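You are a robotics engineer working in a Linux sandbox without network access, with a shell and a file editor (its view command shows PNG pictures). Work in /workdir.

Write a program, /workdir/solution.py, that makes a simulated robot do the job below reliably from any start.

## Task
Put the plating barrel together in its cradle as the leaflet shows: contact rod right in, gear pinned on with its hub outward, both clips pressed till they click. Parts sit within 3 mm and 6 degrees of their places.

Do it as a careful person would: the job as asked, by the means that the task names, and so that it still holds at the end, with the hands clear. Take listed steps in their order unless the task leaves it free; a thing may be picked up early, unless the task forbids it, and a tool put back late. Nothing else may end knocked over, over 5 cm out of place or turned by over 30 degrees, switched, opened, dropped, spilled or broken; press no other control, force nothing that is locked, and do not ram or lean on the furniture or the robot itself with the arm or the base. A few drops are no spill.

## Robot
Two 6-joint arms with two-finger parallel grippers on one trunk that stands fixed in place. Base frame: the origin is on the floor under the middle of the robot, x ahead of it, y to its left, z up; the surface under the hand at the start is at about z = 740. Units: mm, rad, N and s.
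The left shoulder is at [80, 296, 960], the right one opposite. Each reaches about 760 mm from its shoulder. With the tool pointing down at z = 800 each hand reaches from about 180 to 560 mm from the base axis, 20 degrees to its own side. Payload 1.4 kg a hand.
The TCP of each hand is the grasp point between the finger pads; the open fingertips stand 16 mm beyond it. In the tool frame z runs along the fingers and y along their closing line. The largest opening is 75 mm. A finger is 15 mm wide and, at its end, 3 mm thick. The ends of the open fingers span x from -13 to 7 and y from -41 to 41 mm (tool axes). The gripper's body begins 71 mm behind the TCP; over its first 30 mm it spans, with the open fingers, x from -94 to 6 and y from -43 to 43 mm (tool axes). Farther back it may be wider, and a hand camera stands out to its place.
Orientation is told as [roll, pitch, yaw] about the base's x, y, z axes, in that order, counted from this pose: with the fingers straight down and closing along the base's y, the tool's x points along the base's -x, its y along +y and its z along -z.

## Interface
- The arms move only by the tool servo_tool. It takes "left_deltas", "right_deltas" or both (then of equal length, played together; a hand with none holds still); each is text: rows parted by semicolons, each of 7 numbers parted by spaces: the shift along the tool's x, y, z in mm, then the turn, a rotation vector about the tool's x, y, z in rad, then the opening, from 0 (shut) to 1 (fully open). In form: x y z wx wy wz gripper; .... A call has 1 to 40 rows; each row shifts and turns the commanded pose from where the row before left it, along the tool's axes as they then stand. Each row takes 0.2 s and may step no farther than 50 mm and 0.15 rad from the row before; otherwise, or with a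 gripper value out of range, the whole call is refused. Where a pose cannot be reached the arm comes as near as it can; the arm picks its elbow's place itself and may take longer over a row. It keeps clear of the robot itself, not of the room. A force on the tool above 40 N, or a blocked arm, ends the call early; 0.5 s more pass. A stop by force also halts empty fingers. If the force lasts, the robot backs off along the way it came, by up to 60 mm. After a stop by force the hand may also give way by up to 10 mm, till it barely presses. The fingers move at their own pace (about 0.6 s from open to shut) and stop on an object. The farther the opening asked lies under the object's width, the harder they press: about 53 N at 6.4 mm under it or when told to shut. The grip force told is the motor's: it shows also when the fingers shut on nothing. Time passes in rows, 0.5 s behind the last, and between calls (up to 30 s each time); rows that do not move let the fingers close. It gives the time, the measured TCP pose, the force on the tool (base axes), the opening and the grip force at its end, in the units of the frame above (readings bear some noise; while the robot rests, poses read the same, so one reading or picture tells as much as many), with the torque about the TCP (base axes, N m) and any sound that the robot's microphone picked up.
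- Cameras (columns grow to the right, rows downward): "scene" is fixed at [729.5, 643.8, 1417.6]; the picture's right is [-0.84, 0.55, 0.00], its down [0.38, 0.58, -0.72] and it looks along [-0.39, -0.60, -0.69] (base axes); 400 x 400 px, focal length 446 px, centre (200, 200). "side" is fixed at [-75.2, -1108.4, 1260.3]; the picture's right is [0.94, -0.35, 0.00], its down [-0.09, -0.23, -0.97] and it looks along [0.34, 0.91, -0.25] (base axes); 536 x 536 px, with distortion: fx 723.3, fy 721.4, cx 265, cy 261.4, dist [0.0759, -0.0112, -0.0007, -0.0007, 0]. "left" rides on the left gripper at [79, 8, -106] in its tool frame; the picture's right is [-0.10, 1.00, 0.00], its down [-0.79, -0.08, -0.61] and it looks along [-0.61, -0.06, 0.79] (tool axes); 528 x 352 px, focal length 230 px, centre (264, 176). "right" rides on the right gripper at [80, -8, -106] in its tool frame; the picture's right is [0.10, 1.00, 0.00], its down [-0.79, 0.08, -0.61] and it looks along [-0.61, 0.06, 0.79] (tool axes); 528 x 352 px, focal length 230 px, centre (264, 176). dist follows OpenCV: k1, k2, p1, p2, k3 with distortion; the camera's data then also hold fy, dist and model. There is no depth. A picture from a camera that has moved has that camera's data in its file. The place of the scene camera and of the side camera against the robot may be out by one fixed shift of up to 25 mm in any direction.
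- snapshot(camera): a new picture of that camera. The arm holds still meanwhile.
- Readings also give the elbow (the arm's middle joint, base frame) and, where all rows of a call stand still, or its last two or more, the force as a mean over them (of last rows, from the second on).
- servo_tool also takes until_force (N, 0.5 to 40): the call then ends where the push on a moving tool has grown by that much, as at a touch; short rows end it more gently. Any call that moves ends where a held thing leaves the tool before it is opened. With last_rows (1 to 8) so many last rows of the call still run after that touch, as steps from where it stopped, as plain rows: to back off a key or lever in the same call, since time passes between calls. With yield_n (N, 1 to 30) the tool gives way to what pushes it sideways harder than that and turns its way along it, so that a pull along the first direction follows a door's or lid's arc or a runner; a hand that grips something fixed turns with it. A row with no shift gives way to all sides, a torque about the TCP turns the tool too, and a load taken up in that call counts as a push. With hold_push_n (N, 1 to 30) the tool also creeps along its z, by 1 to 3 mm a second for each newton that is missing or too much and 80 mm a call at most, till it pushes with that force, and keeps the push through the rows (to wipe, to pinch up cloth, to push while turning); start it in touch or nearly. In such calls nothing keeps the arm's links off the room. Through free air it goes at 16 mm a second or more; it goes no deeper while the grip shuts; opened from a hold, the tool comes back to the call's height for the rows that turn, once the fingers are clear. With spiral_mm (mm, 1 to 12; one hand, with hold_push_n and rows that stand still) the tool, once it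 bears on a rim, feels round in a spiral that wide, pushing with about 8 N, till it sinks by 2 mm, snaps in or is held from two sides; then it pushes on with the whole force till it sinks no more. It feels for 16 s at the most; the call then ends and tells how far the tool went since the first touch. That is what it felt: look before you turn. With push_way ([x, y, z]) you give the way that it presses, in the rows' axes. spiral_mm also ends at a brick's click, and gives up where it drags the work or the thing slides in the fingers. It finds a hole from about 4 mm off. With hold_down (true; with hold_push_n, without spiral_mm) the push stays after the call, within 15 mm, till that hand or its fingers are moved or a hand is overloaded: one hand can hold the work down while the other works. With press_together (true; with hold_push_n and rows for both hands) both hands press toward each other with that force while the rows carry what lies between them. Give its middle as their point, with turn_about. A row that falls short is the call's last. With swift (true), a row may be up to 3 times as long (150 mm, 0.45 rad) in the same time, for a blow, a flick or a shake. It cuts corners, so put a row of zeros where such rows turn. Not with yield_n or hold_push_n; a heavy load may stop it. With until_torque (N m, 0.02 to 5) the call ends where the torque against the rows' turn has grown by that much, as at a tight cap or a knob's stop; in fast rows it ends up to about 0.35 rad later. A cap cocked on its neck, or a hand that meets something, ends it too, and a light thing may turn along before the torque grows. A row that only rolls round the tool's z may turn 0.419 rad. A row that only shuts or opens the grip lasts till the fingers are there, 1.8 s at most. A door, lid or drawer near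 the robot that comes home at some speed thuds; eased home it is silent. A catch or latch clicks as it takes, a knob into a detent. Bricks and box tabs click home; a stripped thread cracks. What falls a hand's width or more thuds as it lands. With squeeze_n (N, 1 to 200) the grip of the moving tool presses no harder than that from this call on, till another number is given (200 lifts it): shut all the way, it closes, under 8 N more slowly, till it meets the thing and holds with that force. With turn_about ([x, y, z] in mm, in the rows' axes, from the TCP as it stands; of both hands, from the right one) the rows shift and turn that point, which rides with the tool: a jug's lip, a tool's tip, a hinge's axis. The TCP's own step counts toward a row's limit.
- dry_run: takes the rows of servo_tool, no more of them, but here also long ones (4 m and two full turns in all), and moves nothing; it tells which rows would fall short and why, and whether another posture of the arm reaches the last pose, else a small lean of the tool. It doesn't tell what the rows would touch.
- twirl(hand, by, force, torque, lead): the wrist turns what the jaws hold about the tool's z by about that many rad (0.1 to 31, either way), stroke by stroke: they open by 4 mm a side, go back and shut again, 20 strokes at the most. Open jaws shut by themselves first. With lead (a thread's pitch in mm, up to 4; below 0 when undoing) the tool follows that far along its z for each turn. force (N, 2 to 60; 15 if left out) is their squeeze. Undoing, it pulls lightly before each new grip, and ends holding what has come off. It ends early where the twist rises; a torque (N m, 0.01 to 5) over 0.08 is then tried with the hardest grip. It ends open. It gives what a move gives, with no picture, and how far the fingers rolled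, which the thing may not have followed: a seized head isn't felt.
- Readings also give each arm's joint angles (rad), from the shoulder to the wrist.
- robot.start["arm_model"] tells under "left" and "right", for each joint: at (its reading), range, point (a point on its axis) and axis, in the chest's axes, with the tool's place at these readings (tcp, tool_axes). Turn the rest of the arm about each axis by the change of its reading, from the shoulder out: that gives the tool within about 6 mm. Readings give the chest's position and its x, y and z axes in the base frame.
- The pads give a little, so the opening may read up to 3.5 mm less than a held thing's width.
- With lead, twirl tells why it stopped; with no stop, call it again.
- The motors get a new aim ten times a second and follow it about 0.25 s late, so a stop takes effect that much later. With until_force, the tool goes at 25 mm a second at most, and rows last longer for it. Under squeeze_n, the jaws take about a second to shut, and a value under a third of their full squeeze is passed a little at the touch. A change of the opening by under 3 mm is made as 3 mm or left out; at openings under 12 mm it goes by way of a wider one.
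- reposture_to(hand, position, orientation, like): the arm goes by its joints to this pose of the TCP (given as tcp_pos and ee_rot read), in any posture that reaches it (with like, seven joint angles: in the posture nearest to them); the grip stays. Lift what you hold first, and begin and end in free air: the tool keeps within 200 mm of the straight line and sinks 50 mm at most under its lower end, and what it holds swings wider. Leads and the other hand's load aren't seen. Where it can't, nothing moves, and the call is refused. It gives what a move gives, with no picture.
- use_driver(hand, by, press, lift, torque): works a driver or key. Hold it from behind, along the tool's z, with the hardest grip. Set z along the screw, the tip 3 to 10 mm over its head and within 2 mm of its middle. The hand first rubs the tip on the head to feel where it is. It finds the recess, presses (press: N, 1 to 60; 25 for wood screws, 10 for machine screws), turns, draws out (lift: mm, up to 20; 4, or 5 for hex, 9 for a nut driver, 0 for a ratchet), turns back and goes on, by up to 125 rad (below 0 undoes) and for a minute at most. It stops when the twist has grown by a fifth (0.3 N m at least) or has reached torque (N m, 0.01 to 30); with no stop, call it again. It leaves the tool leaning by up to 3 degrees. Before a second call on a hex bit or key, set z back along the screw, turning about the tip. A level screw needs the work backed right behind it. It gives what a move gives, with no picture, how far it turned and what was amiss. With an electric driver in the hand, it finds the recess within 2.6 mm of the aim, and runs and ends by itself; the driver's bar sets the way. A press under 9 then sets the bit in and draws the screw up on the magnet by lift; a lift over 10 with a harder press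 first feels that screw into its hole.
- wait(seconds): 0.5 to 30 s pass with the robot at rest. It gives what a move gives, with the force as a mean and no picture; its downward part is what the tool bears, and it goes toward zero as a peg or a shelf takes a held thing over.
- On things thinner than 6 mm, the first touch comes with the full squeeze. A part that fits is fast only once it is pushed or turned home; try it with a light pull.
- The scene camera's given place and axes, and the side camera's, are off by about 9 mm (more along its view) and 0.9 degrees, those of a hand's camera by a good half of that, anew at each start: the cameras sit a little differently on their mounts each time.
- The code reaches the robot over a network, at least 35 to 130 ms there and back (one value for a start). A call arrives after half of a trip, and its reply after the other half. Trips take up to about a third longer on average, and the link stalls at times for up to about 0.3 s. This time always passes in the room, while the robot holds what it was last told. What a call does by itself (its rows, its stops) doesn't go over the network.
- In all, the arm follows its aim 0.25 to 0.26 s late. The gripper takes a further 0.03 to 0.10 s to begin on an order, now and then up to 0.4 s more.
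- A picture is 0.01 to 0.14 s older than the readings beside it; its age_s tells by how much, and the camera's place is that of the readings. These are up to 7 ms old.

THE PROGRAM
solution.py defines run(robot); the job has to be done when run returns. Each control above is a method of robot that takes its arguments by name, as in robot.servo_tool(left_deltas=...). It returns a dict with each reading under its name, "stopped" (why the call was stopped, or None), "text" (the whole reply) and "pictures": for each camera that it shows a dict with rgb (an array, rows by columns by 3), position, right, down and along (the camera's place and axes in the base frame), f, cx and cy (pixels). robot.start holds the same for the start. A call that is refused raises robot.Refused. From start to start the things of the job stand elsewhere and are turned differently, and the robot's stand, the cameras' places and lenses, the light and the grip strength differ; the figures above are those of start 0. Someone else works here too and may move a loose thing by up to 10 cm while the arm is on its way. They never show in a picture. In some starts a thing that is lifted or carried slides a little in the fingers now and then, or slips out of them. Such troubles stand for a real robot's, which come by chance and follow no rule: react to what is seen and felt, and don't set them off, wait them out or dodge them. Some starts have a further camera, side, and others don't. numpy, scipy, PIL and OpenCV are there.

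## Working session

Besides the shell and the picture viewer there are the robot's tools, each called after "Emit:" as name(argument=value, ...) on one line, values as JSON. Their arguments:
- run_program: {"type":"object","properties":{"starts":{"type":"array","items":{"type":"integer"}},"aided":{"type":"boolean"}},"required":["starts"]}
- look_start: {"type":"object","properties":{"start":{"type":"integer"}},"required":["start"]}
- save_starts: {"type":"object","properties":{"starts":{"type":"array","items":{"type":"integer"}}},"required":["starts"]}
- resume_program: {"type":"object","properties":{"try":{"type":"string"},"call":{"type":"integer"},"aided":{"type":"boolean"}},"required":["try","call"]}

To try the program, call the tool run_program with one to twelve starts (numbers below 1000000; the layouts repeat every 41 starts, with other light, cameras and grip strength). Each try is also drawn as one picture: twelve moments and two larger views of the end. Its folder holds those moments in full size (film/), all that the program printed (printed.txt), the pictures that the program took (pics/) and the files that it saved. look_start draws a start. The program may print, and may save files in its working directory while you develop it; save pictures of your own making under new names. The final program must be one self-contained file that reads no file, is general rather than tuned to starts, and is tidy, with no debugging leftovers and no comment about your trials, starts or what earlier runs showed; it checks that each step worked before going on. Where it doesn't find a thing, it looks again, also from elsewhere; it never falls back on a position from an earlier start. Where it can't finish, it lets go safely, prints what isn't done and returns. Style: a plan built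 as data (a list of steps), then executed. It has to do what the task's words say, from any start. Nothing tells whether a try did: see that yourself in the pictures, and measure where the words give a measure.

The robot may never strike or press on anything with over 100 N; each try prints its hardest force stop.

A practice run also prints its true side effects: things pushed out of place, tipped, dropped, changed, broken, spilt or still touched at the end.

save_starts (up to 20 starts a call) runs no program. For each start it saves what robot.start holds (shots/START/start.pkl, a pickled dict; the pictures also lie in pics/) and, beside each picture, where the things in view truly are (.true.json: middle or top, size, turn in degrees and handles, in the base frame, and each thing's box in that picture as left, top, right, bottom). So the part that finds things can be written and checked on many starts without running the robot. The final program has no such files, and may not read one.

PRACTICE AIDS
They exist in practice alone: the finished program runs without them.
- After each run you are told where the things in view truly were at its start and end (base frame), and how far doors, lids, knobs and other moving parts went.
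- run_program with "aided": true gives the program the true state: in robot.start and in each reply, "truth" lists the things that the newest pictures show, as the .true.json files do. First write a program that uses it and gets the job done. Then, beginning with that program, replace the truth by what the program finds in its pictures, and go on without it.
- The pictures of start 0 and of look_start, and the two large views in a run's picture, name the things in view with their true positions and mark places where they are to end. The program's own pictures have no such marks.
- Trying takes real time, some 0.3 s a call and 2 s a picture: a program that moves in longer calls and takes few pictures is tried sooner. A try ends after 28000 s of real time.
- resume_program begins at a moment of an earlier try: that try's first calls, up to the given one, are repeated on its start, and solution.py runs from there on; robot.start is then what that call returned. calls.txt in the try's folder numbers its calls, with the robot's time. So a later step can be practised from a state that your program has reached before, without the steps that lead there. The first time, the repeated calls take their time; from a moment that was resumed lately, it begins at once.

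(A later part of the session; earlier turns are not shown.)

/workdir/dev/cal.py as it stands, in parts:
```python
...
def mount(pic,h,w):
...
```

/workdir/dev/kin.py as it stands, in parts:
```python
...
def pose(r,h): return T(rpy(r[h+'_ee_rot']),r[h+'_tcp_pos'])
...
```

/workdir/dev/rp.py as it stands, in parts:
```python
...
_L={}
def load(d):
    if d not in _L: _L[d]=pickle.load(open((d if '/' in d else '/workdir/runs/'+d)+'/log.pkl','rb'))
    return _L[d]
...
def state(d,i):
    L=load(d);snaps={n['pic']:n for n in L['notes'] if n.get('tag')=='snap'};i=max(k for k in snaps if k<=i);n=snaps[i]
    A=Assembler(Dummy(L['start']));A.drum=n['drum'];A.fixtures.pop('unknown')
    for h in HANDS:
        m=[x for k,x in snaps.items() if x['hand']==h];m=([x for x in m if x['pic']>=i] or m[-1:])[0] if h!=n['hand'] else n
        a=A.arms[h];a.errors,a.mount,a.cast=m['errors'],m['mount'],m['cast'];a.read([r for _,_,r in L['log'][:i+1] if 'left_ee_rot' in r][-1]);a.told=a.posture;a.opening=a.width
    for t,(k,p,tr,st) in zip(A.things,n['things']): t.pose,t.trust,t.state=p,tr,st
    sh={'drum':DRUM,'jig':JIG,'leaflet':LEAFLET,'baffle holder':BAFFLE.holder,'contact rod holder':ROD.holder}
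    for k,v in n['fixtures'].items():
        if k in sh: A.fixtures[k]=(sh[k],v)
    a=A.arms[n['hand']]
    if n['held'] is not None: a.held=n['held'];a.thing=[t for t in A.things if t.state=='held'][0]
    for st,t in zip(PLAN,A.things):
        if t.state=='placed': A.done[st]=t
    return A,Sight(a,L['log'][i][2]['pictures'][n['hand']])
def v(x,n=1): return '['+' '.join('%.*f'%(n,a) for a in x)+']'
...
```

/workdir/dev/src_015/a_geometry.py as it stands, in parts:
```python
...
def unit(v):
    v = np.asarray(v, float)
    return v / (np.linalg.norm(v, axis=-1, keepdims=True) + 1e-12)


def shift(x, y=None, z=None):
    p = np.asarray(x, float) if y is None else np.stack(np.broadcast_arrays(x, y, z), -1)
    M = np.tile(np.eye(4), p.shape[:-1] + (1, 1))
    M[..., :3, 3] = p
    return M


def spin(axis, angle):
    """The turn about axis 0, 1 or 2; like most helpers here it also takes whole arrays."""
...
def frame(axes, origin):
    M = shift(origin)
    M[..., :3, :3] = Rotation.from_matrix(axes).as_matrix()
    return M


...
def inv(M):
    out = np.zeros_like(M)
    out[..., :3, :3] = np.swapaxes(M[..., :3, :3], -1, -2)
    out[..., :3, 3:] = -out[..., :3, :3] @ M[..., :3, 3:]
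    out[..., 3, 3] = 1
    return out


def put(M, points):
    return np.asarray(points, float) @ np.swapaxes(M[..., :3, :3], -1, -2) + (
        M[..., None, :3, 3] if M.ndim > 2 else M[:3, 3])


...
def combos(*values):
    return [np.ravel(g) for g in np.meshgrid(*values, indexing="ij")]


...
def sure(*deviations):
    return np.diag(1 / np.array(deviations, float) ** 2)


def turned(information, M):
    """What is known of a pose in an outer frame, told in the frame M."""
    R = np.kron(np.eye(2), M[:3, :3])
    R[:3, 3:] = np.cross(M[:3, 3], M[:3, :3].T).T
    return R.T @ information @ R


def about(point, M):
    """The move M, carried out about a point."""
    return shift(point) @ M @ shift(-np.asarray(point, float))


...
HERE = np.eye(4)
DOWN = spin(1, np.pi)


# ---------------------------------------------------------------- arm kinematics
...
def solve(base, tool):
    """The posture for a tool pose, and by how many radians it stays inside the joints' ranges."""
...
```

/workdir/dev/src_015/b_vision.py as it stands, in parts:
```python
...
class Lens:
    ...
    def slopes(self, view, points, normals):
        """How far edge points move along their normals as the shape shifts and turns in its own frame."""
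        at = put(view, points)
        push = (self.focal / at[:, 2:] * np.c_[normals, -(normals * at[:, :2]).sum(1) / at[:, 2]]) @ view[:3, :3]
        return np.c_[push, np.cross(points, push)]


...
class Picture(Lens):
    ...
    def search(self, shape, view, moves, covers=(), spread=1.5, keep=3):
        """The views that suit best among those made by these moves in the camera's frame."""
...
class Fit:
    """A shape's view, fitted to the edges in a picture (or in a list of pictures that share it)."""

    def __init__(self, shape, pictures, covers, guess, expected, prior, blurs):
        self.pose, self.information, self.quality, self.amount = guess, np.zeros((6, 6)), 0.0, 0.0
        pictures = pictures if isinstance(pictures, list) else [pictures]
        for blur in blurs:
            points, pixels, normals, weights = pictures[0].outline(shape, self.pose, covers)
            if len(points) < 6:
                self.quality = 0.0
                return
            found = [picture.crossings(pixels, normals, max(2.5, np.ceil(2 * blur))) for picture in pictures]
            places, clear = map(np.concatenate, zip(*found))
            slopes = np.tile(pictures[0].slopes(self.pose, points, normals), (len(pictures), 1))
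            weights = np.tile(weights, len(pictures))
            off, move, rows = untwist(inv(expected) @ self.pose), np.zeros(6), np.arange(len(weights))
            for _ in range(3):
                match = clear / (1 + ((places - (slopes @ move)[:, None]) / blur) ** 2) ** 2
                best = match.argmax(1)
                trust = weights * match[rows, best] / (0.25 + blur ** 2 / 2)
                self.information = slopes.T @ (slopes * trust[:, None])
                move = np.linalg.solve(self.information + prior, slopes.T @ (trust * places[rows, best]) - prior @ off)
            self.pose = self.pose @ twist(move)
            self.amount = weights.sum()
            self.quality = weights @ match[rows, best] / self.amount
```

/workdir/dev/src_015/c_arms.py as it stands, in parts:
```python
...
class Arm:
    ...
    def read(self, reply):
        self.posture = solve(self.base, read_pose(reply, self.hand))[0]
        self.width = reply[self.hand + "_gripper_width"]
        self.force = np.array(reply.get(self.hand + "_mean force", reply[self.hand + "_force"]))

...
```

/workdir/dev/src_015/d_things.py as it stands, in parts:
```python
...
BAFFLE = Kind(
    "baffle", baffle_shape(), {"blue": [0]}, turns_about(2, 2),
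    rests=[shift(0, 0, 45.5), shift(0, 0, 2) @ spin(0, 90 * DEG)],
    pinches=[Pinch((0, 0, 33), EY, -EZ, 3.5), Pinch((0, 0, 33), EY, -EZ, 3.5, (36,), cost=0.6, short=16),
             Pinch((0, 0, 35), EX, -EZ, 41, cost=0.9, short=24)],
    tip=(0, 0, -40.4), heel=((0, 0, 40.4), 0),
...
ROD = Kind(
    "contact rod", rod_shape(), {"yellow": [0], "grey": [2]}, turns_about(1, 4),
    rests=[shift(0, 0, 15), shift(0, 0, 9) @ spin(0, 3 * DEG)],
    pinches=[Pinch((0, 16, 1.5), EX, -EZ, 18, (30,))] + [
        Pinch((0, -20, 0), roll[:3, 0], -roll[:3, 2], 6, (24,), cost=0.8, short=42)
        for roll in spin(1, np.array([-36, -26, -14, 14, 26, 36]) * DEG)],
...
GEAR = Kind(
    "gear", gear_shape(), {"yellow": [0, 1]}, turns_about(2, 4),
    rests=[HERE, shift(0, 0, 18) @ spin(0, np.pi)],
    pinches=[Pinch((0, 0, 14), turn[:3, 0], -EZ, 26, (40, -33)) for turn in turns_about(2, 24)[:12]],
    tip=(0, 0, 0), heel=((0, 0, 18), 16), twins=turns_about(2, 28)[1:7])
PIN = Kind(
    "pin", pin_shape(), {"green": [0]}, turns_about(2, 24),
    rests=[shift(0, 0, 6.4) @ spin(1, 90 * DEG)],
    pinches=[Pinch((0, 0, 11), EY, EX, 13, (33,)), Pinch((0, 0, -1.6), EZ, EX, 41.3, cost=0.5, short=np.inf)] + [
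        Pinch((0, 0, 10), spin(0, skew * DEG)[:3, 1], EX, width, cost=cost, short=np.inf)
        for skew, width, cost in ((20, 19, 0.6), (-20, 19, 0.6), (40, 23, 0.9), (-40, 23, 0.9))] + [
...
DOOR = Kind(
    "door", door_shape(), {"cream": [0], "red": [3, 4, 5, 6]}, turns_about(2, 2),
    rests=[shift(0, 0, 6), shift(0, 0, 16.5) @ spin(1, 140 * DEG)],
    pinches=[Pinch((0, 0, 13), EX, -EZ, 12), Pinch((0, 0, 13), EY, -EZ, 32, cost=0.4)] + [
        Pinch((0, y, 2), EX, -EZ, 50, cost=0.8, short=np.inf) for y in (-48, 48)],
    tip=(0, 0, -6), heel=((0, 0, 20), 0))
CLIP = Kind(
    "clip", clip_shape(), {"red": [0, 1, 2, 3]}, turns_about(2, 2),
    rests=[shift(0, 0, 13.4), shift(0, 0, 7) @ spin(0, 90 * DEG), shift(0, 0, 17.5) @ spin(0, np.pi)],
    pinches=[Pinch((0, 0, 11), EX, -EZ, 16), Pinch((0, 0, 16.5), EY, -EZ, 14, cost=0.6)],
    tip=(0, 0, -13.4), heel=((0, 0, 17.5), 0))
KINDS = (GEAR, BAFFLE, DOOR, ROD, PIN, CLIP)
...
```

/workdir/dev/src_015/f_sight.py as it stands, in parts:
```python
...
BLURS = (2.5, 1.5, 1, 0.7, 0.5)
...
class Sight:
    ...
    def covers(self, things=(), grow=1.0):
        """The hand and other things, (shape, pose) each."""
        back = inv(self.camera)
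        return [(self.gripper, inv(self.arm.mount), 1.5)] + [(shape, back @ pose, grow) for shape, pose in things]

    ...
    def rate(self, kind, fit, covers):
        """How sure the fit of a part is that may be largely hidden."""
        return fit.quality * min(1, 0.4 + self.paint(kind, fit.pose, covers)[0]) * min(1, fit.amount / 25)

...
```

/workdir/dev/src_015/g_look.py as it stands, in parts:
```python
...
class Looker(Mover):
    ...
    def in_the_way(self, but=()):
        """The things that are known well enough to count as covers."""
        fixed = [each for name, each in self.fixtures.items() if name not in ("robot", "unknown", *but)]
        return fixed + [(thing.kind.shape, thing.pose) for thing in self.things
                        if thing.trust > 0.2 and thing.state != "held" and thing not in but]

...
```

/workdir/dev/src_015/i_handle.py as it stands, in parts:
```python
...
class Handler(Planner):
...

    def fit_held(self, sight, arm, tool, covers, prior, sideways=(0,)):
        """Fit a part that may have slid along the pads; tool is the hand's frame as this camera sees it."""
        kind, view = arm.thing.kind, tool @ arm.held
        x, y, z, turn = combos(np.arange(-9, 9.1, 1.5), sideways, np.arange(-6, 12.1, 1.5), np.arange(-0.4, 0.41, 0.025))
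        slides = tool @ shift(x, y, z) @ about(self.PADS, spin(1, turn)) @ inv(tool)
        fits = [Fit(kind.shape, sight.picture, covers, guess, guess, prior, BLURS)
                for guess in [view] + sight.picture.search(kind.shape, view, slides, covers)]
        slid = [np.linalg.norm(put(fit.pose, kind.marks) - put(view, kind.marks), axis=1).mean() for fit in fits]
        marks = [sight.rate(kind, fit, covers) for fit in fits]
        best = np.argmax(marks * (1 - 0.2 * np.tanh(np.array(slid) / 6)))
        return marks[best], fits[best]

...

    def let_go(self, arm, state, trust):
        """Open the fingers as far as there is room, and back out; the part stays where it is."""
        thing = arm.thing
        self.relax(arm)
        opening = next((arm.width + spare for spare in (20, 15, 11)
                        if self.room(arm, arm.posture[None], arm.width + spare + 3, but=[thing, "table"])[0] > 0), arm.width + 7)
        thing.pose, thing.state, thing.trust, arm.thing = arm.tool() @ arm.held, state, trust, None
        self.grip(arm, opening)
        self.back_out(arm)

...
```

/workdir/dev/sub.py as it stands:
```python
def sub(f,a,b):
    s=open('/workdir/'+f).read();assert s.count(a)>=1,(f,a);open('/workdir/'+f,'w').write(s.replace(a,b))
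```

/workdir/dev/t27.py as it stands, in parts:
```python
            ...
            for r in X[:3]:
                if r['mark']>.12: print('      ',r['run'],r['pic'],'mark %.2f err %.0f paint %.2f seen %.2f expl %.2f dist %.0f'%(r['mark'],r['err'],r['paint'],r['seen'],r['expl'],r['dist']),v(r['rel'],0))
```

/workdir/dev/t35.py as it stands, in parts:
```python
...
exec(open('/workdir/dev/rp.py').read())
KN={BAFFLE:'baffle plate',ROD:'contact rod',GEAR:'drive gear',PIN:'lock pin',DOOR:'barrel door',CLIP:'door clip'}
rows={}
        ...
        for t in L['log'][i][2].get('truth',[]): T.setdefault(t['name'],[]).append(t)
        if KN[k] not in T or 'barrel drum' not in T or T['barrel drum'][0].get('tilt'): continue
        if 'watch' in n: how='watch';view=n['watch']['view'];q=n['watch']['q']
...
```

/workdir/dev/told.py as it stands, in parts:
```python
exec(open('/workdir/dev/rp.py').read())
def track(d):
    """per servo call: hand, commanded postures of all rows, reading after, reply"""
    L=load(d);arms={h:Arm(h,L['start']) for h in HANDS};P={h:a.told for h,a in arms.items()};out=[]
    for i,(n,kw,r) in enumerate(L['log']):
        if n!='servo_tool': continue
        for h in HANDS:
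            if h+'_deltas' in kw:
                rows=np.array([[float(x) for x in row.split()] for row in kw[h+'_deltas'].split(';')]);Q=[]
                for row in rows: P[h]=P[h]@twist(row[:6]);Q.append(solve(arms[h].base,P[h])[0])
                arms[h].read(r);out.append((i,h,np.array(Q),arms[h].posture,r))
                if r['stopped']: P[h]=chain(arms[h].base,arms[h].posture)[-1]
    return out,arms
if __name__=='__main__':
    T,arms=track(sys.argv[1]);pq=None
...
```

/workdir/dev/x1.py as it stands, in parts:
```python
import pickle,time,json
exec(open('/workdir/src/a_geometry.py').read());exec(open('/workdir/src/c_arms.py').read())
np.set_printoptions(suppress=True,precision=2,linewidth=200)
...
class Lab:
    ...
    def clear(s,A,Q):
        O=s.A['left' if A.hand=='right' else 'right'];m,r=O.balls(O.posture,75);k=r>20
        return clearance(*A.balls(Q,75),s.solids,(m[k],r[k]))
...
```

```bash
cd /workdir; for s in 1 3 5 9 2; do echo == $s; awk '/STEP 0/{f=1} /STEP 1/{f=0} f' runs/015_start$s/trace.txt | grep -v " drum \| grip \| lower \|locate\|choose" | cut -c1-230 | head -24; done
```

```text
== 1
 38  125s STEP 0 baffle into its slot
 43  145s  pregrasp q 0.49 [2.5 0.9 0.0][0.2 0.1 0.8] [-4.2 -5.5  0.6]
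 54  160s   move 102:100.8[-1.0 -0.6]F0 x2 aside [0.0 0.0 0.0] trim [1.5 0.3 1.8]
 60  180s  watch 0.65/94[0.2 -0.9 0.3] 0.52/105[-0.3 -0.9 0.2] tip [-0.7 -0.2 -0.2] turn [0.1 -0.1 -1.2]
 65  185s   move 94:92.8[-1.1 0.1]F1 x5 aside [0.0 0.0 0.0] trim [1.1 1.9 0.5]
 69  189s  advance True 91:90.7[-1.3 0.4]F1 89:90.1[0.7 0.2]F1 86:85.5[-0.7 0.6]F2 84:81.7[-1.3 1.6]F1
 71  192s   move 82:80.2[0.6 0.2]F-2 x2 aside [0.0 0.0 0.0] trim [1.1 0.6 1.8]
 73  195s   move 82:81.0[0.5 0.2]F0 x2 aside [0.0 0.0 0.0] trim [0.9 -0.3 2.7]
 78  200s   move 80:80.7[1.9 0.3]F-5 x4 aside [0.0 0.0 0.0] trim [-1.7 -5.1 1.7]
 80  202s  advance False 78:80.2[1.6 0.6]F1 75:79.6[1.9 -0.1]F5
 82  204s   move 86:82.5[1.4 -1.6]F-3 x2 aside [0.0 2.4 0.0] trim [-3.2 -5.7 1.8]
 86  208s  advance False 83:82.2[1.5 -1.4]F1 81:81.7[1.4 -1.4]F-1 78:81.2[1.5 -1.3]F3 76:80.5[1.6 -1.5]F4
 88  210s   move 86:83.2[1.0 1.5]F-10 x2 aside [0.0 -2.4 0.0] trim [-5.9 -7.1 1.8]
 96  218s  advance False 83:84.3[1.2 -6.3]F2 81:83.2[1.3 -5.3]F1 78:81.5[1.5 -3.5]F0 76:80.6[1.1 -3.5]F1 73:77.1[0.9 -1.2]F1 71:74.4[1.0 -0.9]F1 68:74.4[0.6 -1.2]F-0 66:72.6[0.7 -0.8]F2
 98  220s   move 79:84.1[-1.2 0.5]F-2 x2 aside [2.4 0.0 0.0] trim [-8.3 4.7 1.8]
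 99  221s  advance False 76:83.3[-1.6 0.7]F1
101  223s   move 79:82.0[1.2 0.4]F1 x2 aside [-2.4 0.0 0.0] trim [-9.0 4.4 1.8]
106  228s  advance False 76:79.8[-0.4 1.9]F0 74:78.8[0.1 1.7]F1 71:74.4[0.2 1.7]F1 69:73.0[0.2 1.2]F2 66:72.2[0.4 1.4]F6
108  230s   move 82:84.7[-4.7 1.9]F9 x2 aside [0.0 0.0 0.0] trim [-4.7 0.1 -0.7]
113  235s   move 80:83.1[0.1 -0.7]F18 x4 aside [0.0 0.0 0.0] trim [1.0 1.2 -9.0]
114  236s  advance False 78:81.8[4.5 -1.1]F18
116  238s   move 88:84.2[6.0 -2.5]F8 x2 aside [0.0 2.4 0.0] trim [-2.8 2.8 -9.0]
119  241s  advance False 85:83.6[5.9 -2.0]F10 83:83.3[5.6 -2.8]F11 80:82.8[5.6 -2.2]F11
121  243s   move 88:84.0[-0.3 2.0]F-1 x2 aside [0.0 -2.4 0.0] trim [-9.0 5.2 -8.9]
== 3
 38  101s STEP 0 baffle into its slot
 42  116s  pregrasp q 0.51 [0.2 -0.7 -0.1][-0.2 0.1 -0.2] [-1.5 -0.3  0.8]
 54  132s   move 102:100.9[-0.5 1.3]F0 x2 aside [0.0 0.0 0.0] trim [0.3 -2.0 1.4]
 60  150s  watch 0.63/98[-0.5 -0.7 0.4] 0.40/90[0.1 -0.9 0.3] tip [-0.2 1.7 -0.6] turn [-0.2 0.4 3.2]
 65  155s   move 94:94.6[0.4 0.2]F0 x5 aside [0.0 0.0 0.0] trim [-0.3 -3.1 2.6]
 71  162s  advance True 91:93.2[0.4 -0.0]F1 89:89.3[-0.6 0.5]F1 86:87.0[-1.3 -0.1]F1 84:86.1[0.4 -0.4]F-1 81:85.0[0.6 -0.4]F1 79:82.1[0.3 0.4]F2
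 73  165s   move 82:80.9[0.6 -2.7]F-1 x2 aside [0.0 0.0 0.0] trim [-0.6 0.1 0.8]
 75  168s   move 82:81.4[0.8 -0.5]F0 x2 aside [0.0 0.0 0.0] trim [-0.9 1.7 0.1]
 79  172s   move 80:80.5[-0.4 -0.1]F4 x3 aside [0.0 0.0 0.0] trim [-0.6 1.8 -1.6]
 80  173s  advance False 78:80.1[-0.5 -0.2]F9
 82  175s   move 86:83.5[-0.1 1.0]F-1 x2 aside [0.0 2.4 0.0] trim [-0.4 1.1 -1.6]
 86  179s  advance False 84:83.1[-0.4 0.9]F2 81:80.9[-0.8 1.3]F1 79:80.4[-1.7 -0.1]F6 76:79.8[-1.3 0.4]F9
 87  180s   move 86:84.8[-0.0 0.6]F-2 x1 aside [0.0 -2.4 0.0] trim [1.3 -0.2 -1.6]
 91  184s  advance False 83:83.6[-0.1 0.7]F0 81:81.3[-0.2 0.4]F2 78:80.1[-0.2 0.1]F8 76:79.4[0.0 0.5]F12
 93  187s   move 85:84.6[-0.9 0.8]F-2 x2 aside [2.4 0.0 0.0] trim [2.1 -1.3 -1.6]
 99  193s  advance False 83:83.4[-1.6 1.3]F1 80:81.1[-1.6 1.1]F2 78:78.2[-1.3 1.0]F2 75:76.7[-1.6 0.5]F9 73:74.2[-1.3 0.7]F8 70:73.5[-1.6 0.8]F11
101  195s   move 80:75.2[2.2 -0.9]F0 x2 aside [-2.4 0.0 0.0] trim [4.2 -3.1 -1.6]
114  208s  advance True 77:74.5[2.2 -1.0]F-0 75:72.0[2.0 -0.5]F2 72:69.2[2.2 -0.6]F1 64:61.3[1.3 -0.8]F1 56:54.2[1.6 -0.8]F1 48:48.5[1.6 -0.4]F2 40:40.4[1.5 -0.9]F2 32:33.1[1.5 -0.5]F2 24:25.1[1.6 -0.4]F3 16:16.9[1.7 -0.2]F3 8:7.8
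116  210s  push True -2:0.2[1.4 -0.9]F4 -5:-2.2[1.3 -0.5]F11
117  210s  in line True [-0.0 1.8 43.3]
122  217s inspect True q 0.43 [-1.2 -0.5 -0.3] [-0.4 -0.1 -2.1] [([0.0, 0.0, 4.0], 82.0, 90)]
== 5
 39  112s STEP 0 baffle into its slot
 44  134s  pregrasp q 0.54 [-0.8 -0.0 -0.1][1.1 0.1 -1.0] [-1.1 -1.7  0.3]
 56  151s   move 102:102.3[-1.0 0.9]F-1 x2 aside [0.0 0.0 0.0] trim [1.3 -1.8 -0.8]
 62  171s  watch 0.70/95[-0.6 -0.7 0.4] 0.54/85[0.1 -1.0 0.3] tip [-0.2 1.1 -0.7] turn [0.2 -0.2 0.8]
 67  176s   move 94:93.5[-0.9 0.4]F1 x5 aside [0.0 0.0 0.0] trim [0.6 -1.7 1.2]
 73  182s  advance True 91:90.8[-1.8 1.1]F1 89:90.8[0.3 -0.5]F-1 86:89.5[1.1 -1.0]F1 84:87.3[-0.7 -1.5]F2 81:85.0[0.5 -0.4]F1 79:81.9[-1.0 0.2]F7
 75  185s   move 82:82.8[0.6 -1.0]F0 x2 aside [0.0 0.0 0.0] trim [-0.3 1.0 -0.8]
 77  188s   move 82:82.8[0.4 -0.5]F3 x2 aside [0.0 0.0 0.0] trim [-0.6 1.4 -1.4]
 82  193s   move 80:80.6[-0.5 -1.1]F4 x4 aside [0.0 0.0 0.0] trim [0.6 3.3 -3.5]
 83  194s  advance False 78:80.0[-0.5 -0.8]F12
 85  196s   move 86:83.9[-0.4 1.7]F-2 x2 aside [0.0 2.4 0.0] trim [0.5 1.7 -3.5]
 88  199s  advance False 84:82.7[-0.6 1.8]F-1 81:80.9[-1.2 1.3]F1 79:80.5[-1.2 2.0]F13
 90  201s   move 86:84.5[0.0 1.1]F-1 x2 aside [0.0 -2.4 0.0] trim [1.6 -0.6 -3.5]
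105  215s  advance True 84:83.0[-0.4 1.0]F1 81:79.7[-0.2 0.8]F2 79:76.8[-0.5 1.9]F1 76:75.2[-0.9 1.4]F1 74:73.5[-1.3 0.8]F2 71:70.3[-0.6 0.8]F2 69:67.8[-0.4 0.8]F2 61:60.4[-0.7 1.0]F1 .. 29:28.6[-0.6 0.6]F2 21:20.1[-0.1 1.3]F2 13:
107  217s  push True 1:0.8[-0.1 1.1]F2 -2:-1.4[-0.7 0.8]F10
108  217s  in line True [-0.7 -0.1 43.9]
113  227s inspect True q 0.50 [-0.4 0.1 0.5] [-0.1 -0.5 0.2] [([1.0, 0.0, 4.0], 106.0, 90)]
== 9
 44  150s STEP 0 baffle into its slot
 50  177s  pregrasp q 0.51 [0.3 1.5 0.3][0.2 0.0 1.4] [0.6 2.5 0.5]
 62  196s   move 102:99.7[-1.9 -1.2]F-2 x2 aside [0.0 0.0 0.0] trim [0.9 1.6 1.9]
 68  216s  watch 0.77/108[-0.4 0.9 0.3] 0.79/85[-0.9 0.4 0.3] tip [1.3 1.3 0.8] turn [0.1 0.2 0.1]
 71  219s   move 94:93.8[-0.2 -0.3]F-0 x3 aside [0.0 0.0 0.0] trim [1.2 2.0 3.6]
 77  225s  advance True 91:91.0[-1.1 -0.5]F2 89:90.0[-0.1 -0.0]F0 86:87.0[0.0 0.3]F-0 84:85.0[0.3 0.7]F1 81:82.9[0.7 0.2]F0 79:80.8[0.3 0.3]F0
 79  229s   move 82:87.1[5.6 2.2]F3 x2 aside [0.0 0.0 0.0] trim [-0.3 -0.8 -1.7]
 81  232s   move 82:86.8[7.7 3.2]F7 x2 aside [0.0 0.0 0.0] trim [-2.6 -3.6 -5.3]
 86  237s   move 80:87.0[4.3 3.6]F4 x4 aside [0.0 0.0 0.0] trim [-9.0 -9.0 -9.0]
 87  238s  advance False 78:86.8[5.9 3.6]F8
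 89  240s   move 93:87.6[-5.4 -5.5]F0 x2 aside [0.0 2.4 0.0] trim [-2.8 -4.2 -9.0]
103  254s  advance True 90:87.1[-5.2 -5.8]F3 88:86.7[-3.6 -3.3]F10 85:80.1[-0.7 -2.1]F1 83:74.1[-1.1 -0.9]F2 80:71.9[-1.6 0.0]F1 78:70.1[-1.6 -0.1]F2 75:67.7[-1.5 -0.2]F2 67:55.7[-1.7 -0.9]F1 .. 43:36.7[-0.8 -0.8]F1 35:31.3[-1.0 -
104  254s  in line True [1.4 0.9 62.8]
110  272s inspect True q 0.28 [0.1 0.1 0.4] [-0.8 0.4 0.3] [([0.0, 1.0, 4.0], -160.0, 90)]
== 2
 55  183s STEP 0 baffle into its slot
 60  210s  pregrasp q 0.45 [-5.8 -0.1 0.2][0.8 0.1 -1.8] [6.5 4.1 0.6]
 72  228s   move 102:101.3[-0.9 -1.9]F-3 x2 aside [0.0 0.0 0.0] trim [1.4 2.0 1.6]
 78  242s  watch 0.75/87[-0.6 0.7 0.3] 0.77/95[-0.6 0.7 0.2] tip [-0.5 -2.0 0.2] turn [0.6 -0.4 0.5]
 81  245s   move 94:94.5[-0.2 0.0]F2 x3 aside [0.0 0.0 0.0] trim [1.6 1.8 -1.4]
 86  251s  advance True 91:89.9[-1.1 -0.7]F2 89:89.5[0.2 0.2]F1 86:86.7[0.6 0.6]F1 84:82.9[-0.5 -0.5]F2 81:81.1[-0.5 -0.5]F5
 88  254s   move 82:79.2[0.3 1.0]F-1 x2 aside [0.0 0.0 0.0] trim [0.4 -0.1 -0.7]
 89  257s   move 82:82.1[0.6 -0.1]F-2 x1 aside [0.0 0.0 0.0] trim [0.4 -0.1 -0.7]
 94  261s   move 80:78.8[0.7 -1.5]F2 x4 aside [0.0 0.0 0.0] trim [0.1 1.9 -1.8]
108  276s  advance True 78:77.2[0.1 -1.5]F1 75:75.2[0.2 -1.2]F3 72:72.9[0.5 -1.2]F3 70:69.3[0.3 -1.1]F1 62:61.2[0.1 -1.2]F2 54:54.8[-0.4 -1.0]F2 46:46.4[-0.5 -1.0]F3 38:38.7[-0.6 -1.4]F2 .. 14:15.5[-0.4 -1.3]F3 6:7.5[-0.6 -1.3]F3 
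109  277s  push True -3:-1.0[-0.7 -1.1]F7
110  277s  in line True [1.0 -1.6 43.5]
116  294s inspect True q 0.38 [0.0 -0.1 -0.6] [-0.3 0.1 -1.2] [([-1.0, 1.0, 4.0], 96.0, 90)]
```

```bash
cd /workdir; for s in 5 3 9 2; do echo == $s; awk '/STEP 4/{f=1} /STEP 5/{f=0} f' runs/015_start$s/trace.txt | grep -v " grip \| lower \|locate" | cut -c1-200 | head -24; done; grep -h " push True" runs/01[45]*/trace.txt | awk '{print $NF}' | tr '\n' ' '
```

```text
== 5
256  452s STEP 4 door onto the collar
258  454s choose right direct merit 1.9 width 12 lean 18 spot cpu 47
260  467s  pregrasp q 0.57 [-1.7 -2.6 -0.0][-0.1 -0.1 0.1] [ 1.   2.9 -0. ]
272  484s   move 19:18.7[0.9 -1.0]F-2 x2 aside [0.0 0.0 0.0] trim [0.2 2.3 1.9]
273  484s  held 0.41 tip [0.7 0.6 0.1] turn [-0.8 0.2 0.4] w 11.0
273  484s  drum 0.48/42  mouth [1.8 1.6 0.5] [-0.0 0.1 -0.2]
276  488s   move 13:11.7[-0.6 0.3]F-2 x3 aside [0.0 0.0 0.0] trim [0.3 2.5 2.3]
277  488s  drum 0.53/45  mouth [0.5 -2.5 0.6] [0.2 0.0 -0.1]
281  492s   move 11:10.7[-0.3 -0.0]F-0 x4 aside [0.0 0.0 0.0] trim [1.3 0.6 4.8]
286  497s  advance False 8:10.4[-0.3 -0.4]F0 6:10.0[-0.1 -0.6]F-1 4:8.1[-0.2 -0.9]F1 1:6.3[0.5 -0.8]F-1 -2:4.4[0.1 -0.4]F4
288  499s   move 10:12.7[1.7 1.4]F-1 x2 aside [0.0 1.5 0.0] trim [0.4 0.9 4.8]
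293  504s  advance False 8:11.3[0.9 0.7]F1 5:8.5[-0.9 -1.5]F1 3:7.2[0.2 -0.4]F0 0:4.6[-0.4 -0.2]F1 -2:4.1[-0.0 -0.8]F9
295  507s   move 10:10.4[1.3 1.0]F-2 x2 aside [0.0 -1.5 0.0] trim [0.2 -0.1 4.8]
300  511s  advance True 8:8.2[-1.0 -1.2]F0 5:7.6[-0.5 -1.0]F-1 3:6.9[0.6 0.0]F-0 0:4.1[-1.0 -0.8]F3 -2:2.8[-0.5 -1.0]F10
300  511s  push True 
306  527s  drum 0.69/87  mouth [-0.1 0.1 -0.9] [-0.2 -0.1 -0.0]
306  527s inspect False q 0.25 [1.0 0.1 1.0] [-2.3 -0.2 -0.6] [([-1.0, -5.0, 62.0], -91.0, 3)]
308  529s  drum 0.65/58  mouth [1.9 2.1 -0.1] [-0.3 -0.1 0.3]
308  529s inspect True q 0.28 [0.5 0.2 1.3] [-2.2 -0.3 -0.5] [([-1.0, -5.0, 62.0], -91.0, 3)]
== 3
267  456s STEP 4 door onto the collar
270  466s choose left direct merit 2.0 width 12 lean 11 spot cpu 44
272  472s  pregrasp q 0.59 [1.1 -0.5 -0.0][-0.3 -0.1 -0.2] [-1.6 -0.3  0.9]
284  492s   move 19:18.2[-1.1 1.0]F0 x2 aside [0.0 0.0 0.0] trim [1.3 -1.8 0.8]
285  492s  held 0.54 tip [0.8 -0.3 0.7] turn [0.2 -0.2 -0.3] w 11.2
285  492s  drum 0.71/54  mouth [-0.9 -0.7 0.5] [0.1 0.1 0.0]
288  495s   move 13:13.0[-0.6 -0.7]F-1 x3 aside [0.0 0.0 0.0] trim [2.9 -1.5 0.9]
289  495s  drum 0.78/51  mouth [-0.3 0.5 0.1] [-0.0 -0.2 0.2]
294  500s   move 11:10.8[0.4 0.1]F-0 x5 aside [0.0 0.0 0.0] trim [2.7 -0.2 3.0]
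299  506s  advance True 8:10.1[0.2 -0.0]F0 6:6.6[-1.3 0.6]F-0 4:5.6[-0.1 -0.2]F-0 1:3.3[-0.4 0.1]F-0 -2:1.4[-0.1 -0.4]F0
301  508s  push True -5:-0.1[-0.5 -0.4]F2 -8:-0.7[-0.1 0.4]F11
306  515s  drum 0.75/55  mouth [-0.8 0.7 0.9] [0.0 0.1 0.2]
306  515s inspect True q 0.40 [-1.0 -0.8 0.1] [0.1 -0.6 0.0] [([-1.0, 0.0, 59.0], 90.0, 0)]
== 9
287  554s STEP 4 door onto the collar
289  558s choose right direct merit 0.6 width 32 lean 36 spot cpu 54
291  569s  pregrasp q 0.56 [1.6 2.0 -0.3][-0.1 -0.0 0.5] [-2.7  2.5 -0.9]
303  589s   move 19:19.2[-0.8 -2.1]F-0 x2 aside [0.0 0.0 0.0] trim [0.8 1.9 -3.6]
304  589s  held 0.36 tip [0.1 -0.1 -0.4] turn [0.5 -0.0 0.3] w 31.3
304  589s  drum 0.57/161  mouth [1.8 0.6 -0.6] [-0.0 -0.1 -0.1]
307  592s   move 13:11.2[-0.3 0.6]F-2 x3 aside [0.0 0.0 0.0] trim [1.3 2.9 -2.4]
308  592s  drum 0.58/163  mouth [1.8 0.5 0.3] [0.1 -0.2 -0.1]
309  594s   move 11:10.5[0.1 0.2]F-2 x1 aside [0.0 0.0 0.0] trim [1.3 2.9 -2.4]
312  597s  advance True 8:9.8[-0.2 0.8]F0 6:5.7[-0.0 -0.2]F-0 4:1.7[0.2 -0.1]F-0
314  599s  push True 0:0.4[-0.3 0.5]F0 -4:-1.1[0.5 -0.8]F6
319  606s  drum 0.61/67  mouth [2.1 0.5 1.0] [-0.1 -0.2 -0.1]
319  606s inspect True q 0.38 [0.1 0.1 -0.3] [0.3 0.0 0.4] [([0.0, 2.0, 59.0], 90.0, 0)]
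== 2
324  673s STEP 4 door onto the collar
326  678s choose right direct merit 1.9 width 12 lean 12 spot cpu 69
328  688s  pregrasp q 0.53 [0.7 0.2 0.7][-0.4 0.3 -0.2] [-2.6  2.8 -0.3]
340  705s   move 19:17.5[-0.8 -0.6]F0 x2 aside [0.0 0.0 0.0] trim [0.3 1.2 2.5]
341  705s  held 0.41 tip [1.6 0.4 -0.4] turn [-0.2 0.9 -0.2] w 11.2
341  705s  drum 0.52/32  mouth [0.0 0.0 0.0] [0.0 0.0 0.0]
344  709s   move 13:12.5[0.2 -0.1]F-1 x3 aside [0.0 0.0 0.0] trim [0.7 2.8 3.9]
345  709s  drum 0.52/34  mouth [0.0 0.0 0.0] [0.0 0.0 0.0]
346  711s   move 11:10.8[0.5 0.3]F0 x1 aside [0.0 0.0 0.0] trim [0.7 2.8 3.9]
350  715s  advance True 8:9.0[0.4 0.0]F0 6:5.8[-0.4 -0.3]F-1 4:3.6[0.2 -0.2]F0 1:2.0[0.2 -0.2]F3
351  716s  push True -2:1.3[0.2 -0.3]F5
357  732s  drum 0.50/88  mouth [-2.0 0.4 -0.9] [0.1 -0.2 -0.1]
357  732s inspect True q 0.44 [0.9 -0.2 -0.5] [-0.2 1.0 -0.3] [([0.0, 1.0, 59.0], 90.0, 0)]
-0.6]F10 -1.6]F11 -7.2]F11 -0.5]F11 1.6]F10 -1.3]F11 -1.8]F11 0.1]F12 2.3]F5 0.2]F10 1.1]F5 3.2]F18* -3.5]F14* 1.6]F5 -5.1]F10 -0.5]F8 0.3]F6 -0.5]F6 0.1]F18* 1.2]F16* 8.0]F6 -0.5]F9 -6.5]F11 -0.7]F11 -0.2]F8 1.5]F5 -1.3]F8 1.8]F17* -0.5]F17* 3.0]F12 0.3]F8 -0.1]F6 2.2]F15 -1.4]F12 1.8]F4 -0.2]F9 -2.9]F16* -1.2]F11 -4.6]F10 -1.8]F9 1.7]F5 -0.7]F7 -0.6]F15* -1.1]F14* -1.1]F7 -6.2]F10 -0.2]F8 -0.4]F4 -0.3]F5 -0.7]F18* -0.7]F14* -0.5]F11 -9.7]F9 -0.6]F9 0.5]F5 0.4]F11 0.7]F15* 0.9]F19* 0.8]F10 -8.0]F11 -0.1]F7 2.0]F4 True -0.3]F17* -0.4]F15* 2.6]F14 -0.0]F9 3.3]F5 -0.8]F6 -0.5]F14* 2.8]F17* 
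```

```bash
cd /workdir; cat > /tmp/e1.py <<'EOF'
exec(open('/workdir/dev/sub.py').read())
# --- geometry helpers
sub('src/a_geometry.py','''def about(point, M):''','''def chained(*informations):
    """What is known of a pose that suffers from all of these errors."""
    return np.linalg.inv(sum(np.linalg.inv(each + sure(99, 99, 99, 1, 1, 1)) for each in informations))


def about(point, M):''')
# --- along-ray noise
sub('src/b_vision.py','''    """A shape's view, fitted to the edges in a picture (or in a list of pictures that share it)."""
''','''    """A shape's view, fitted to the edges in a picture (or in a list of pictures that share it)."""

    SWELL = 0.3    # by so many pixels blur may swell a shape, which then seems nearer than it is
''')
sub('src/b_vision.py','''            for _ in range(3):
                match =''','''            ray = np.r_[unit(points.mean(0) - inv(self.pose)[:3, 3]), 0, 0, 0]
            haze = np.outer(ray, ray) * self.SWELL ** 2 * weights.sum() / (weights @ (slopes @ ray) ** 2 + 1e-9)
            for _ in range(3):
                match =''')
sub('src/b_vision.py','''                self.information = slopes.T @ (slopes * trust[:, None])
                move = np.linalg.solve(self.information + prior, slopes.T @ (trust * places[rows, best]) - prior @ off)
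''','''                pulls = slopes.T * trust
                pulls = np.linalg.solve(np.eye(6) + pulls @ slopes @ haze, pulls)
                self.information = pulls @ slopes
                move = np.linalg.solve(self.information + prior, pulls @ places[rows, best] - prior @ off)
''')
EOF
python /tmp/e1.py; cat > dev/t37.py <<'EOF'
# own-camera fits of held parts: hypotheses against the grasp pose.  usage: t37.py runs...
exec(open('/workdir/dev/rp.py').read())
KN={BAFFLE:'baffle plate',ROD:'contact rod',GEAR:'drive gear',PIN:'lock pin',DOOR:'barrel door',CLIP:'door clip'}
def cases(pats):
    for d in sorted(x.split('/')[-2] for p in pats for x in glob.glob('/workdir/runs/%s*/log.pkl'%p)):
        L=load(d);N={}
        for n in L['notes']:
            if 'pic' in n: N.setdefault(n['pic'],{})[n['tag']]=n
        H0=None;last=None;shut=[i for i,(nm,kw,r) in enumerate(L['log']) if nm=='servo_tool' and float(list(kw.values())[0].split()[-1])==0]
        for i,n in N.items():
            s=n.get('snap')
            if s is None: continue
            held=[t for t in s['things'] if t[3]=='held']
            if not held: H0=None;continue
            if s['held'] is not None and H0 is None: H0=s['held']
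            yield d,i,n,KINDS[held[0][0]],H0
        _L.clear()
def truth(d,i,k,est):
    T={}
    for t in load(d)['log'][i][2].get('truth',[]): T.setdefault(t['name'],[]).append(t)
    if KN[k] not in T or 'barrel drum' not in T or T['barrel drum'][0].get('tilt'): return None
    c=np.array(T['barrel drum'][0]['centre'])+[0,13,-6];c=[(np.array(t['centre'])-c,t) for t in T[KN[k]] if len(t['centre'])==3]
    return min(c,key=lambda x:np.linalg.norm(x[0]-est)) if c else None
if __name__=='__main__':
    out=[]
    for d,i,n,k,H0 in cases(sys.argv[1:]):
        if n['snap']['held'] is None or k in (BAFFLE,ROD): continue
        A,g=state(d,i);a=g.arm;out.append((d,i,KINDS.index(k),H0))
    pickle.dump(out,open('/workdir/dev/own.pkl','wb'));print(len(out))
EOF
export OMP_NUM_THREADS=1; time python dev/t37.py 014 015; nproc; free -g | head -2
```

```text
170
1
               total        used        free      shared  buff/cache   available
Mem:               3           0           2           0           0           3
real	0m9.656s
user	0m8.713s
sys	0m0.616s
```

```bash
cd /workdir; cat > /tmp/e2.py <<'EOF'
exec(open('/workdir/dev/sub.py').read())
s=open('/workdir/src/i_handle.py').read()
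a=s.index('    def fit_held(');b=s.index('    def let_go(')
s=s[:a]+'''    def hold(self, arm, along, turn):
        """What is known of a part that may have slid and turned so far along the pads, in its own frame."""
        return turned(sure(along, 0.5, along, 0.012, turn, 0.012), shift(-self.PADS) @ arm.held)

    def fit_held(self, sight, arm, view, covers, prior, unsure=EXACT):
        """Fit a held part where it is thought to be, and where it may have slid. Gives mark, fit and the prior used.

        unsure is what is known of the hand's own pose in this picture.
        """
        kind, tool = arm.thing.kind, view @ inv(arm.held)
        x, z, turn = combos(np.arange(-9, 9.1, 1.5), np.arange(-6, 12.1, 1.5), np.arange(-0.4, 0.41, 0.025))
        slides = tool @ shift(x, 0, z) @ about(self.PADS, spin(1, turn)) @ inv(tool)
        tries = [(view, prior)] + [(guess, chained(prior, self.hold(arm, 4, 0.15)))
                                   for guess in sight.picture.search(kind.shape, view, slides, covers)]
        fits = [Fit(kind.shape, sight.picture, covers, guess, view, chained(known, unsure), BLURS) for guess, known in tries]
        marks = np.array([sight.rate(kind, fit, covers) for fit in fits])
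        best = np.argmax(np.r_[1.3 * marks[0] + 0.03, marks[1:]])
        self.dbg = marks, fits
        return marks[best], fits[best], tries[best][1]

    def see_held(self, sight):
        """Bring the part's pose in the hand up to date; false if it is not seen, or not where it was."""
        arm, before = sight.arm, sight.arm.held
        mark, fit, _ = self.fit_held(sight, arm, inv(arm.mount) @ arm.held, sight.covers(self.in_the_way(), 0.0),
                                     self.hold(arm, 1.1, 0.015))
        if mark > 0.2:
            arm.held = arm.mount @ fit.pose
        return mark > 0.2 and np.linalg.norm(put(arm.held, arm.thing.kind.tip) - put(before, arm.thing.kind.tip)) < 2.8

'''+s[b:]
open('/workdir/src/i_handle.py','w').write(s)
sub('src/a_geometry.py','DOWN = spin(1, np.pi)\n','DOWN = spin(1, np.pi)\nEXACT = sure(*[0.01] * 3, *[0.0001] * 3)\n')
EOF
python /tmp/e2.py; cat > dev/t38.py <<'EOF'
exec(open('/workdir/dev/rp.py').read())
C=pickle.load(open('/workdir/dev/own.pkl','rb'));rng=np.random.default_rng(1);R={};prev=None
for d,i,ki,H0 in C:
    if d!=prev: _L.clear();prev=d
    A,g=state(d,i);a=g.arm;k=KINDS[ki];a.held=H0;ok=A.see_held(g);m,f=A.dbg;H1=a.held
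    dt=put(H1,k.tip)-put(H0,k.tip);alt=1+m[1:].argmax() if len(m)>1 else 0;da=put(a.mount@f[alt].pose,k.tip)-put(H0,k.tip)
    res=[]
    for _ in range(2):
        S=shift(rng.uniform(-5,5),0,rng.uniform(-7,2))@about(A.PADS,spin(1,rng.uniform(-.25,.25)));a.held=S@H1;e0=np.linalg.norm(put(a.held,k.tip)-put(H1,k.tip));o=A.see_held(g)
        res.append((e0,np.linalg.norm(put(a.held,k.tip)-put(H1,k.tip)),o))
    R.setdefault(k.name,[]).append((d,i,ok,m[0],m[alt],dt,da,res))
for n,rows in R.items():
    dt=np.array([r[5] for r in rows]);print(n,len(rows),'ok',sum(r[2] for r in rows),'mark %.2f'%np.median([r[3] for r in rows]),'tip mean',v(dt.mean(0)),'sd',v(dt.std(0)))
    print('   not ok:','; '.join('%s:%d %.2f/%.2f%s'%(r[0][1:3]+r[0][9:],r[1],r[3],r[4],v(r[5],0)) for r in rows if not r[2]))
    print('   near:','; '.join('%s:%d %.2f/%.2f%s'%(r[0][1:3]+r[0][9:],r[1],r[3],r[4],v(r[6],0)) for r in rows if r[2] and r[4]>1.15*r[3] and np.linalg.norm(r[6])>2.5))
    S=np.array([x for r in rows if r[2] for x in r[7]],float);print('   slides: before %.1f after median %.1f; after>2.5: %d, of them unnoticed %d, of %d'%(np.median(S[:,0]),np.median(S[:,1]),(S[:,1]>2.5).sum(),((S[:,1]>2.5)&(S[:,2]>0)).sum(),len(S)))
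EOF
export OMP_NUM_THREADS=1; time python dev/t38.py
```

```text
gear 20 ok 20 mark 0.48 tip mean [0.3 0.1 0.1] sd [0.5 0.1 0.4]
   not ok: 
   near: 
   slides: before 4.5 after median 0.8; after>2.5: 4, of them unnoticed 2, of 40
pin 26 ok 25 mark 0.45 tip mean [-0.3 0.1 -0.3] sd [0.5 0.2 0.4]
   not ok: 1514:224 0.09/0.09[0 0 0]
   near: 1435:278 0.40/0.50[1 0 -2]; 153:244 0.40/0.47[-6 -0 -5]
   slides: before 5.6 after median 4.6; after>2.5: 40, of them unnoticed 12, of 50
door 20 ok 20 mark 0.46 tip mean [0.4 0.0 0.1] sd [0.3 0.3 0.4]
   not ok: 
   near: 
   slides: before 4.2 after median 0.6; after>2.5: 0, of them unnoticed 0, of 40
clip 104 ok 104 mark 0.45 tip mean [-0.2 0.3 -0.3] sd [0.8 0.3 0.4]
   not ok: 
   near: 1426:455 0.38/0.46[-3 -0 2]; 1435:600 0.32/0.43[2 -1 -2]; 148:525 0.47/0.57[3 -0 -1]
   slides: before 5.0 after median 2.5; after>2.5: 102, of them unnoticed 72, of 208
real	1m6.103s
user	1m5.583s
sys	0m0.451s
```

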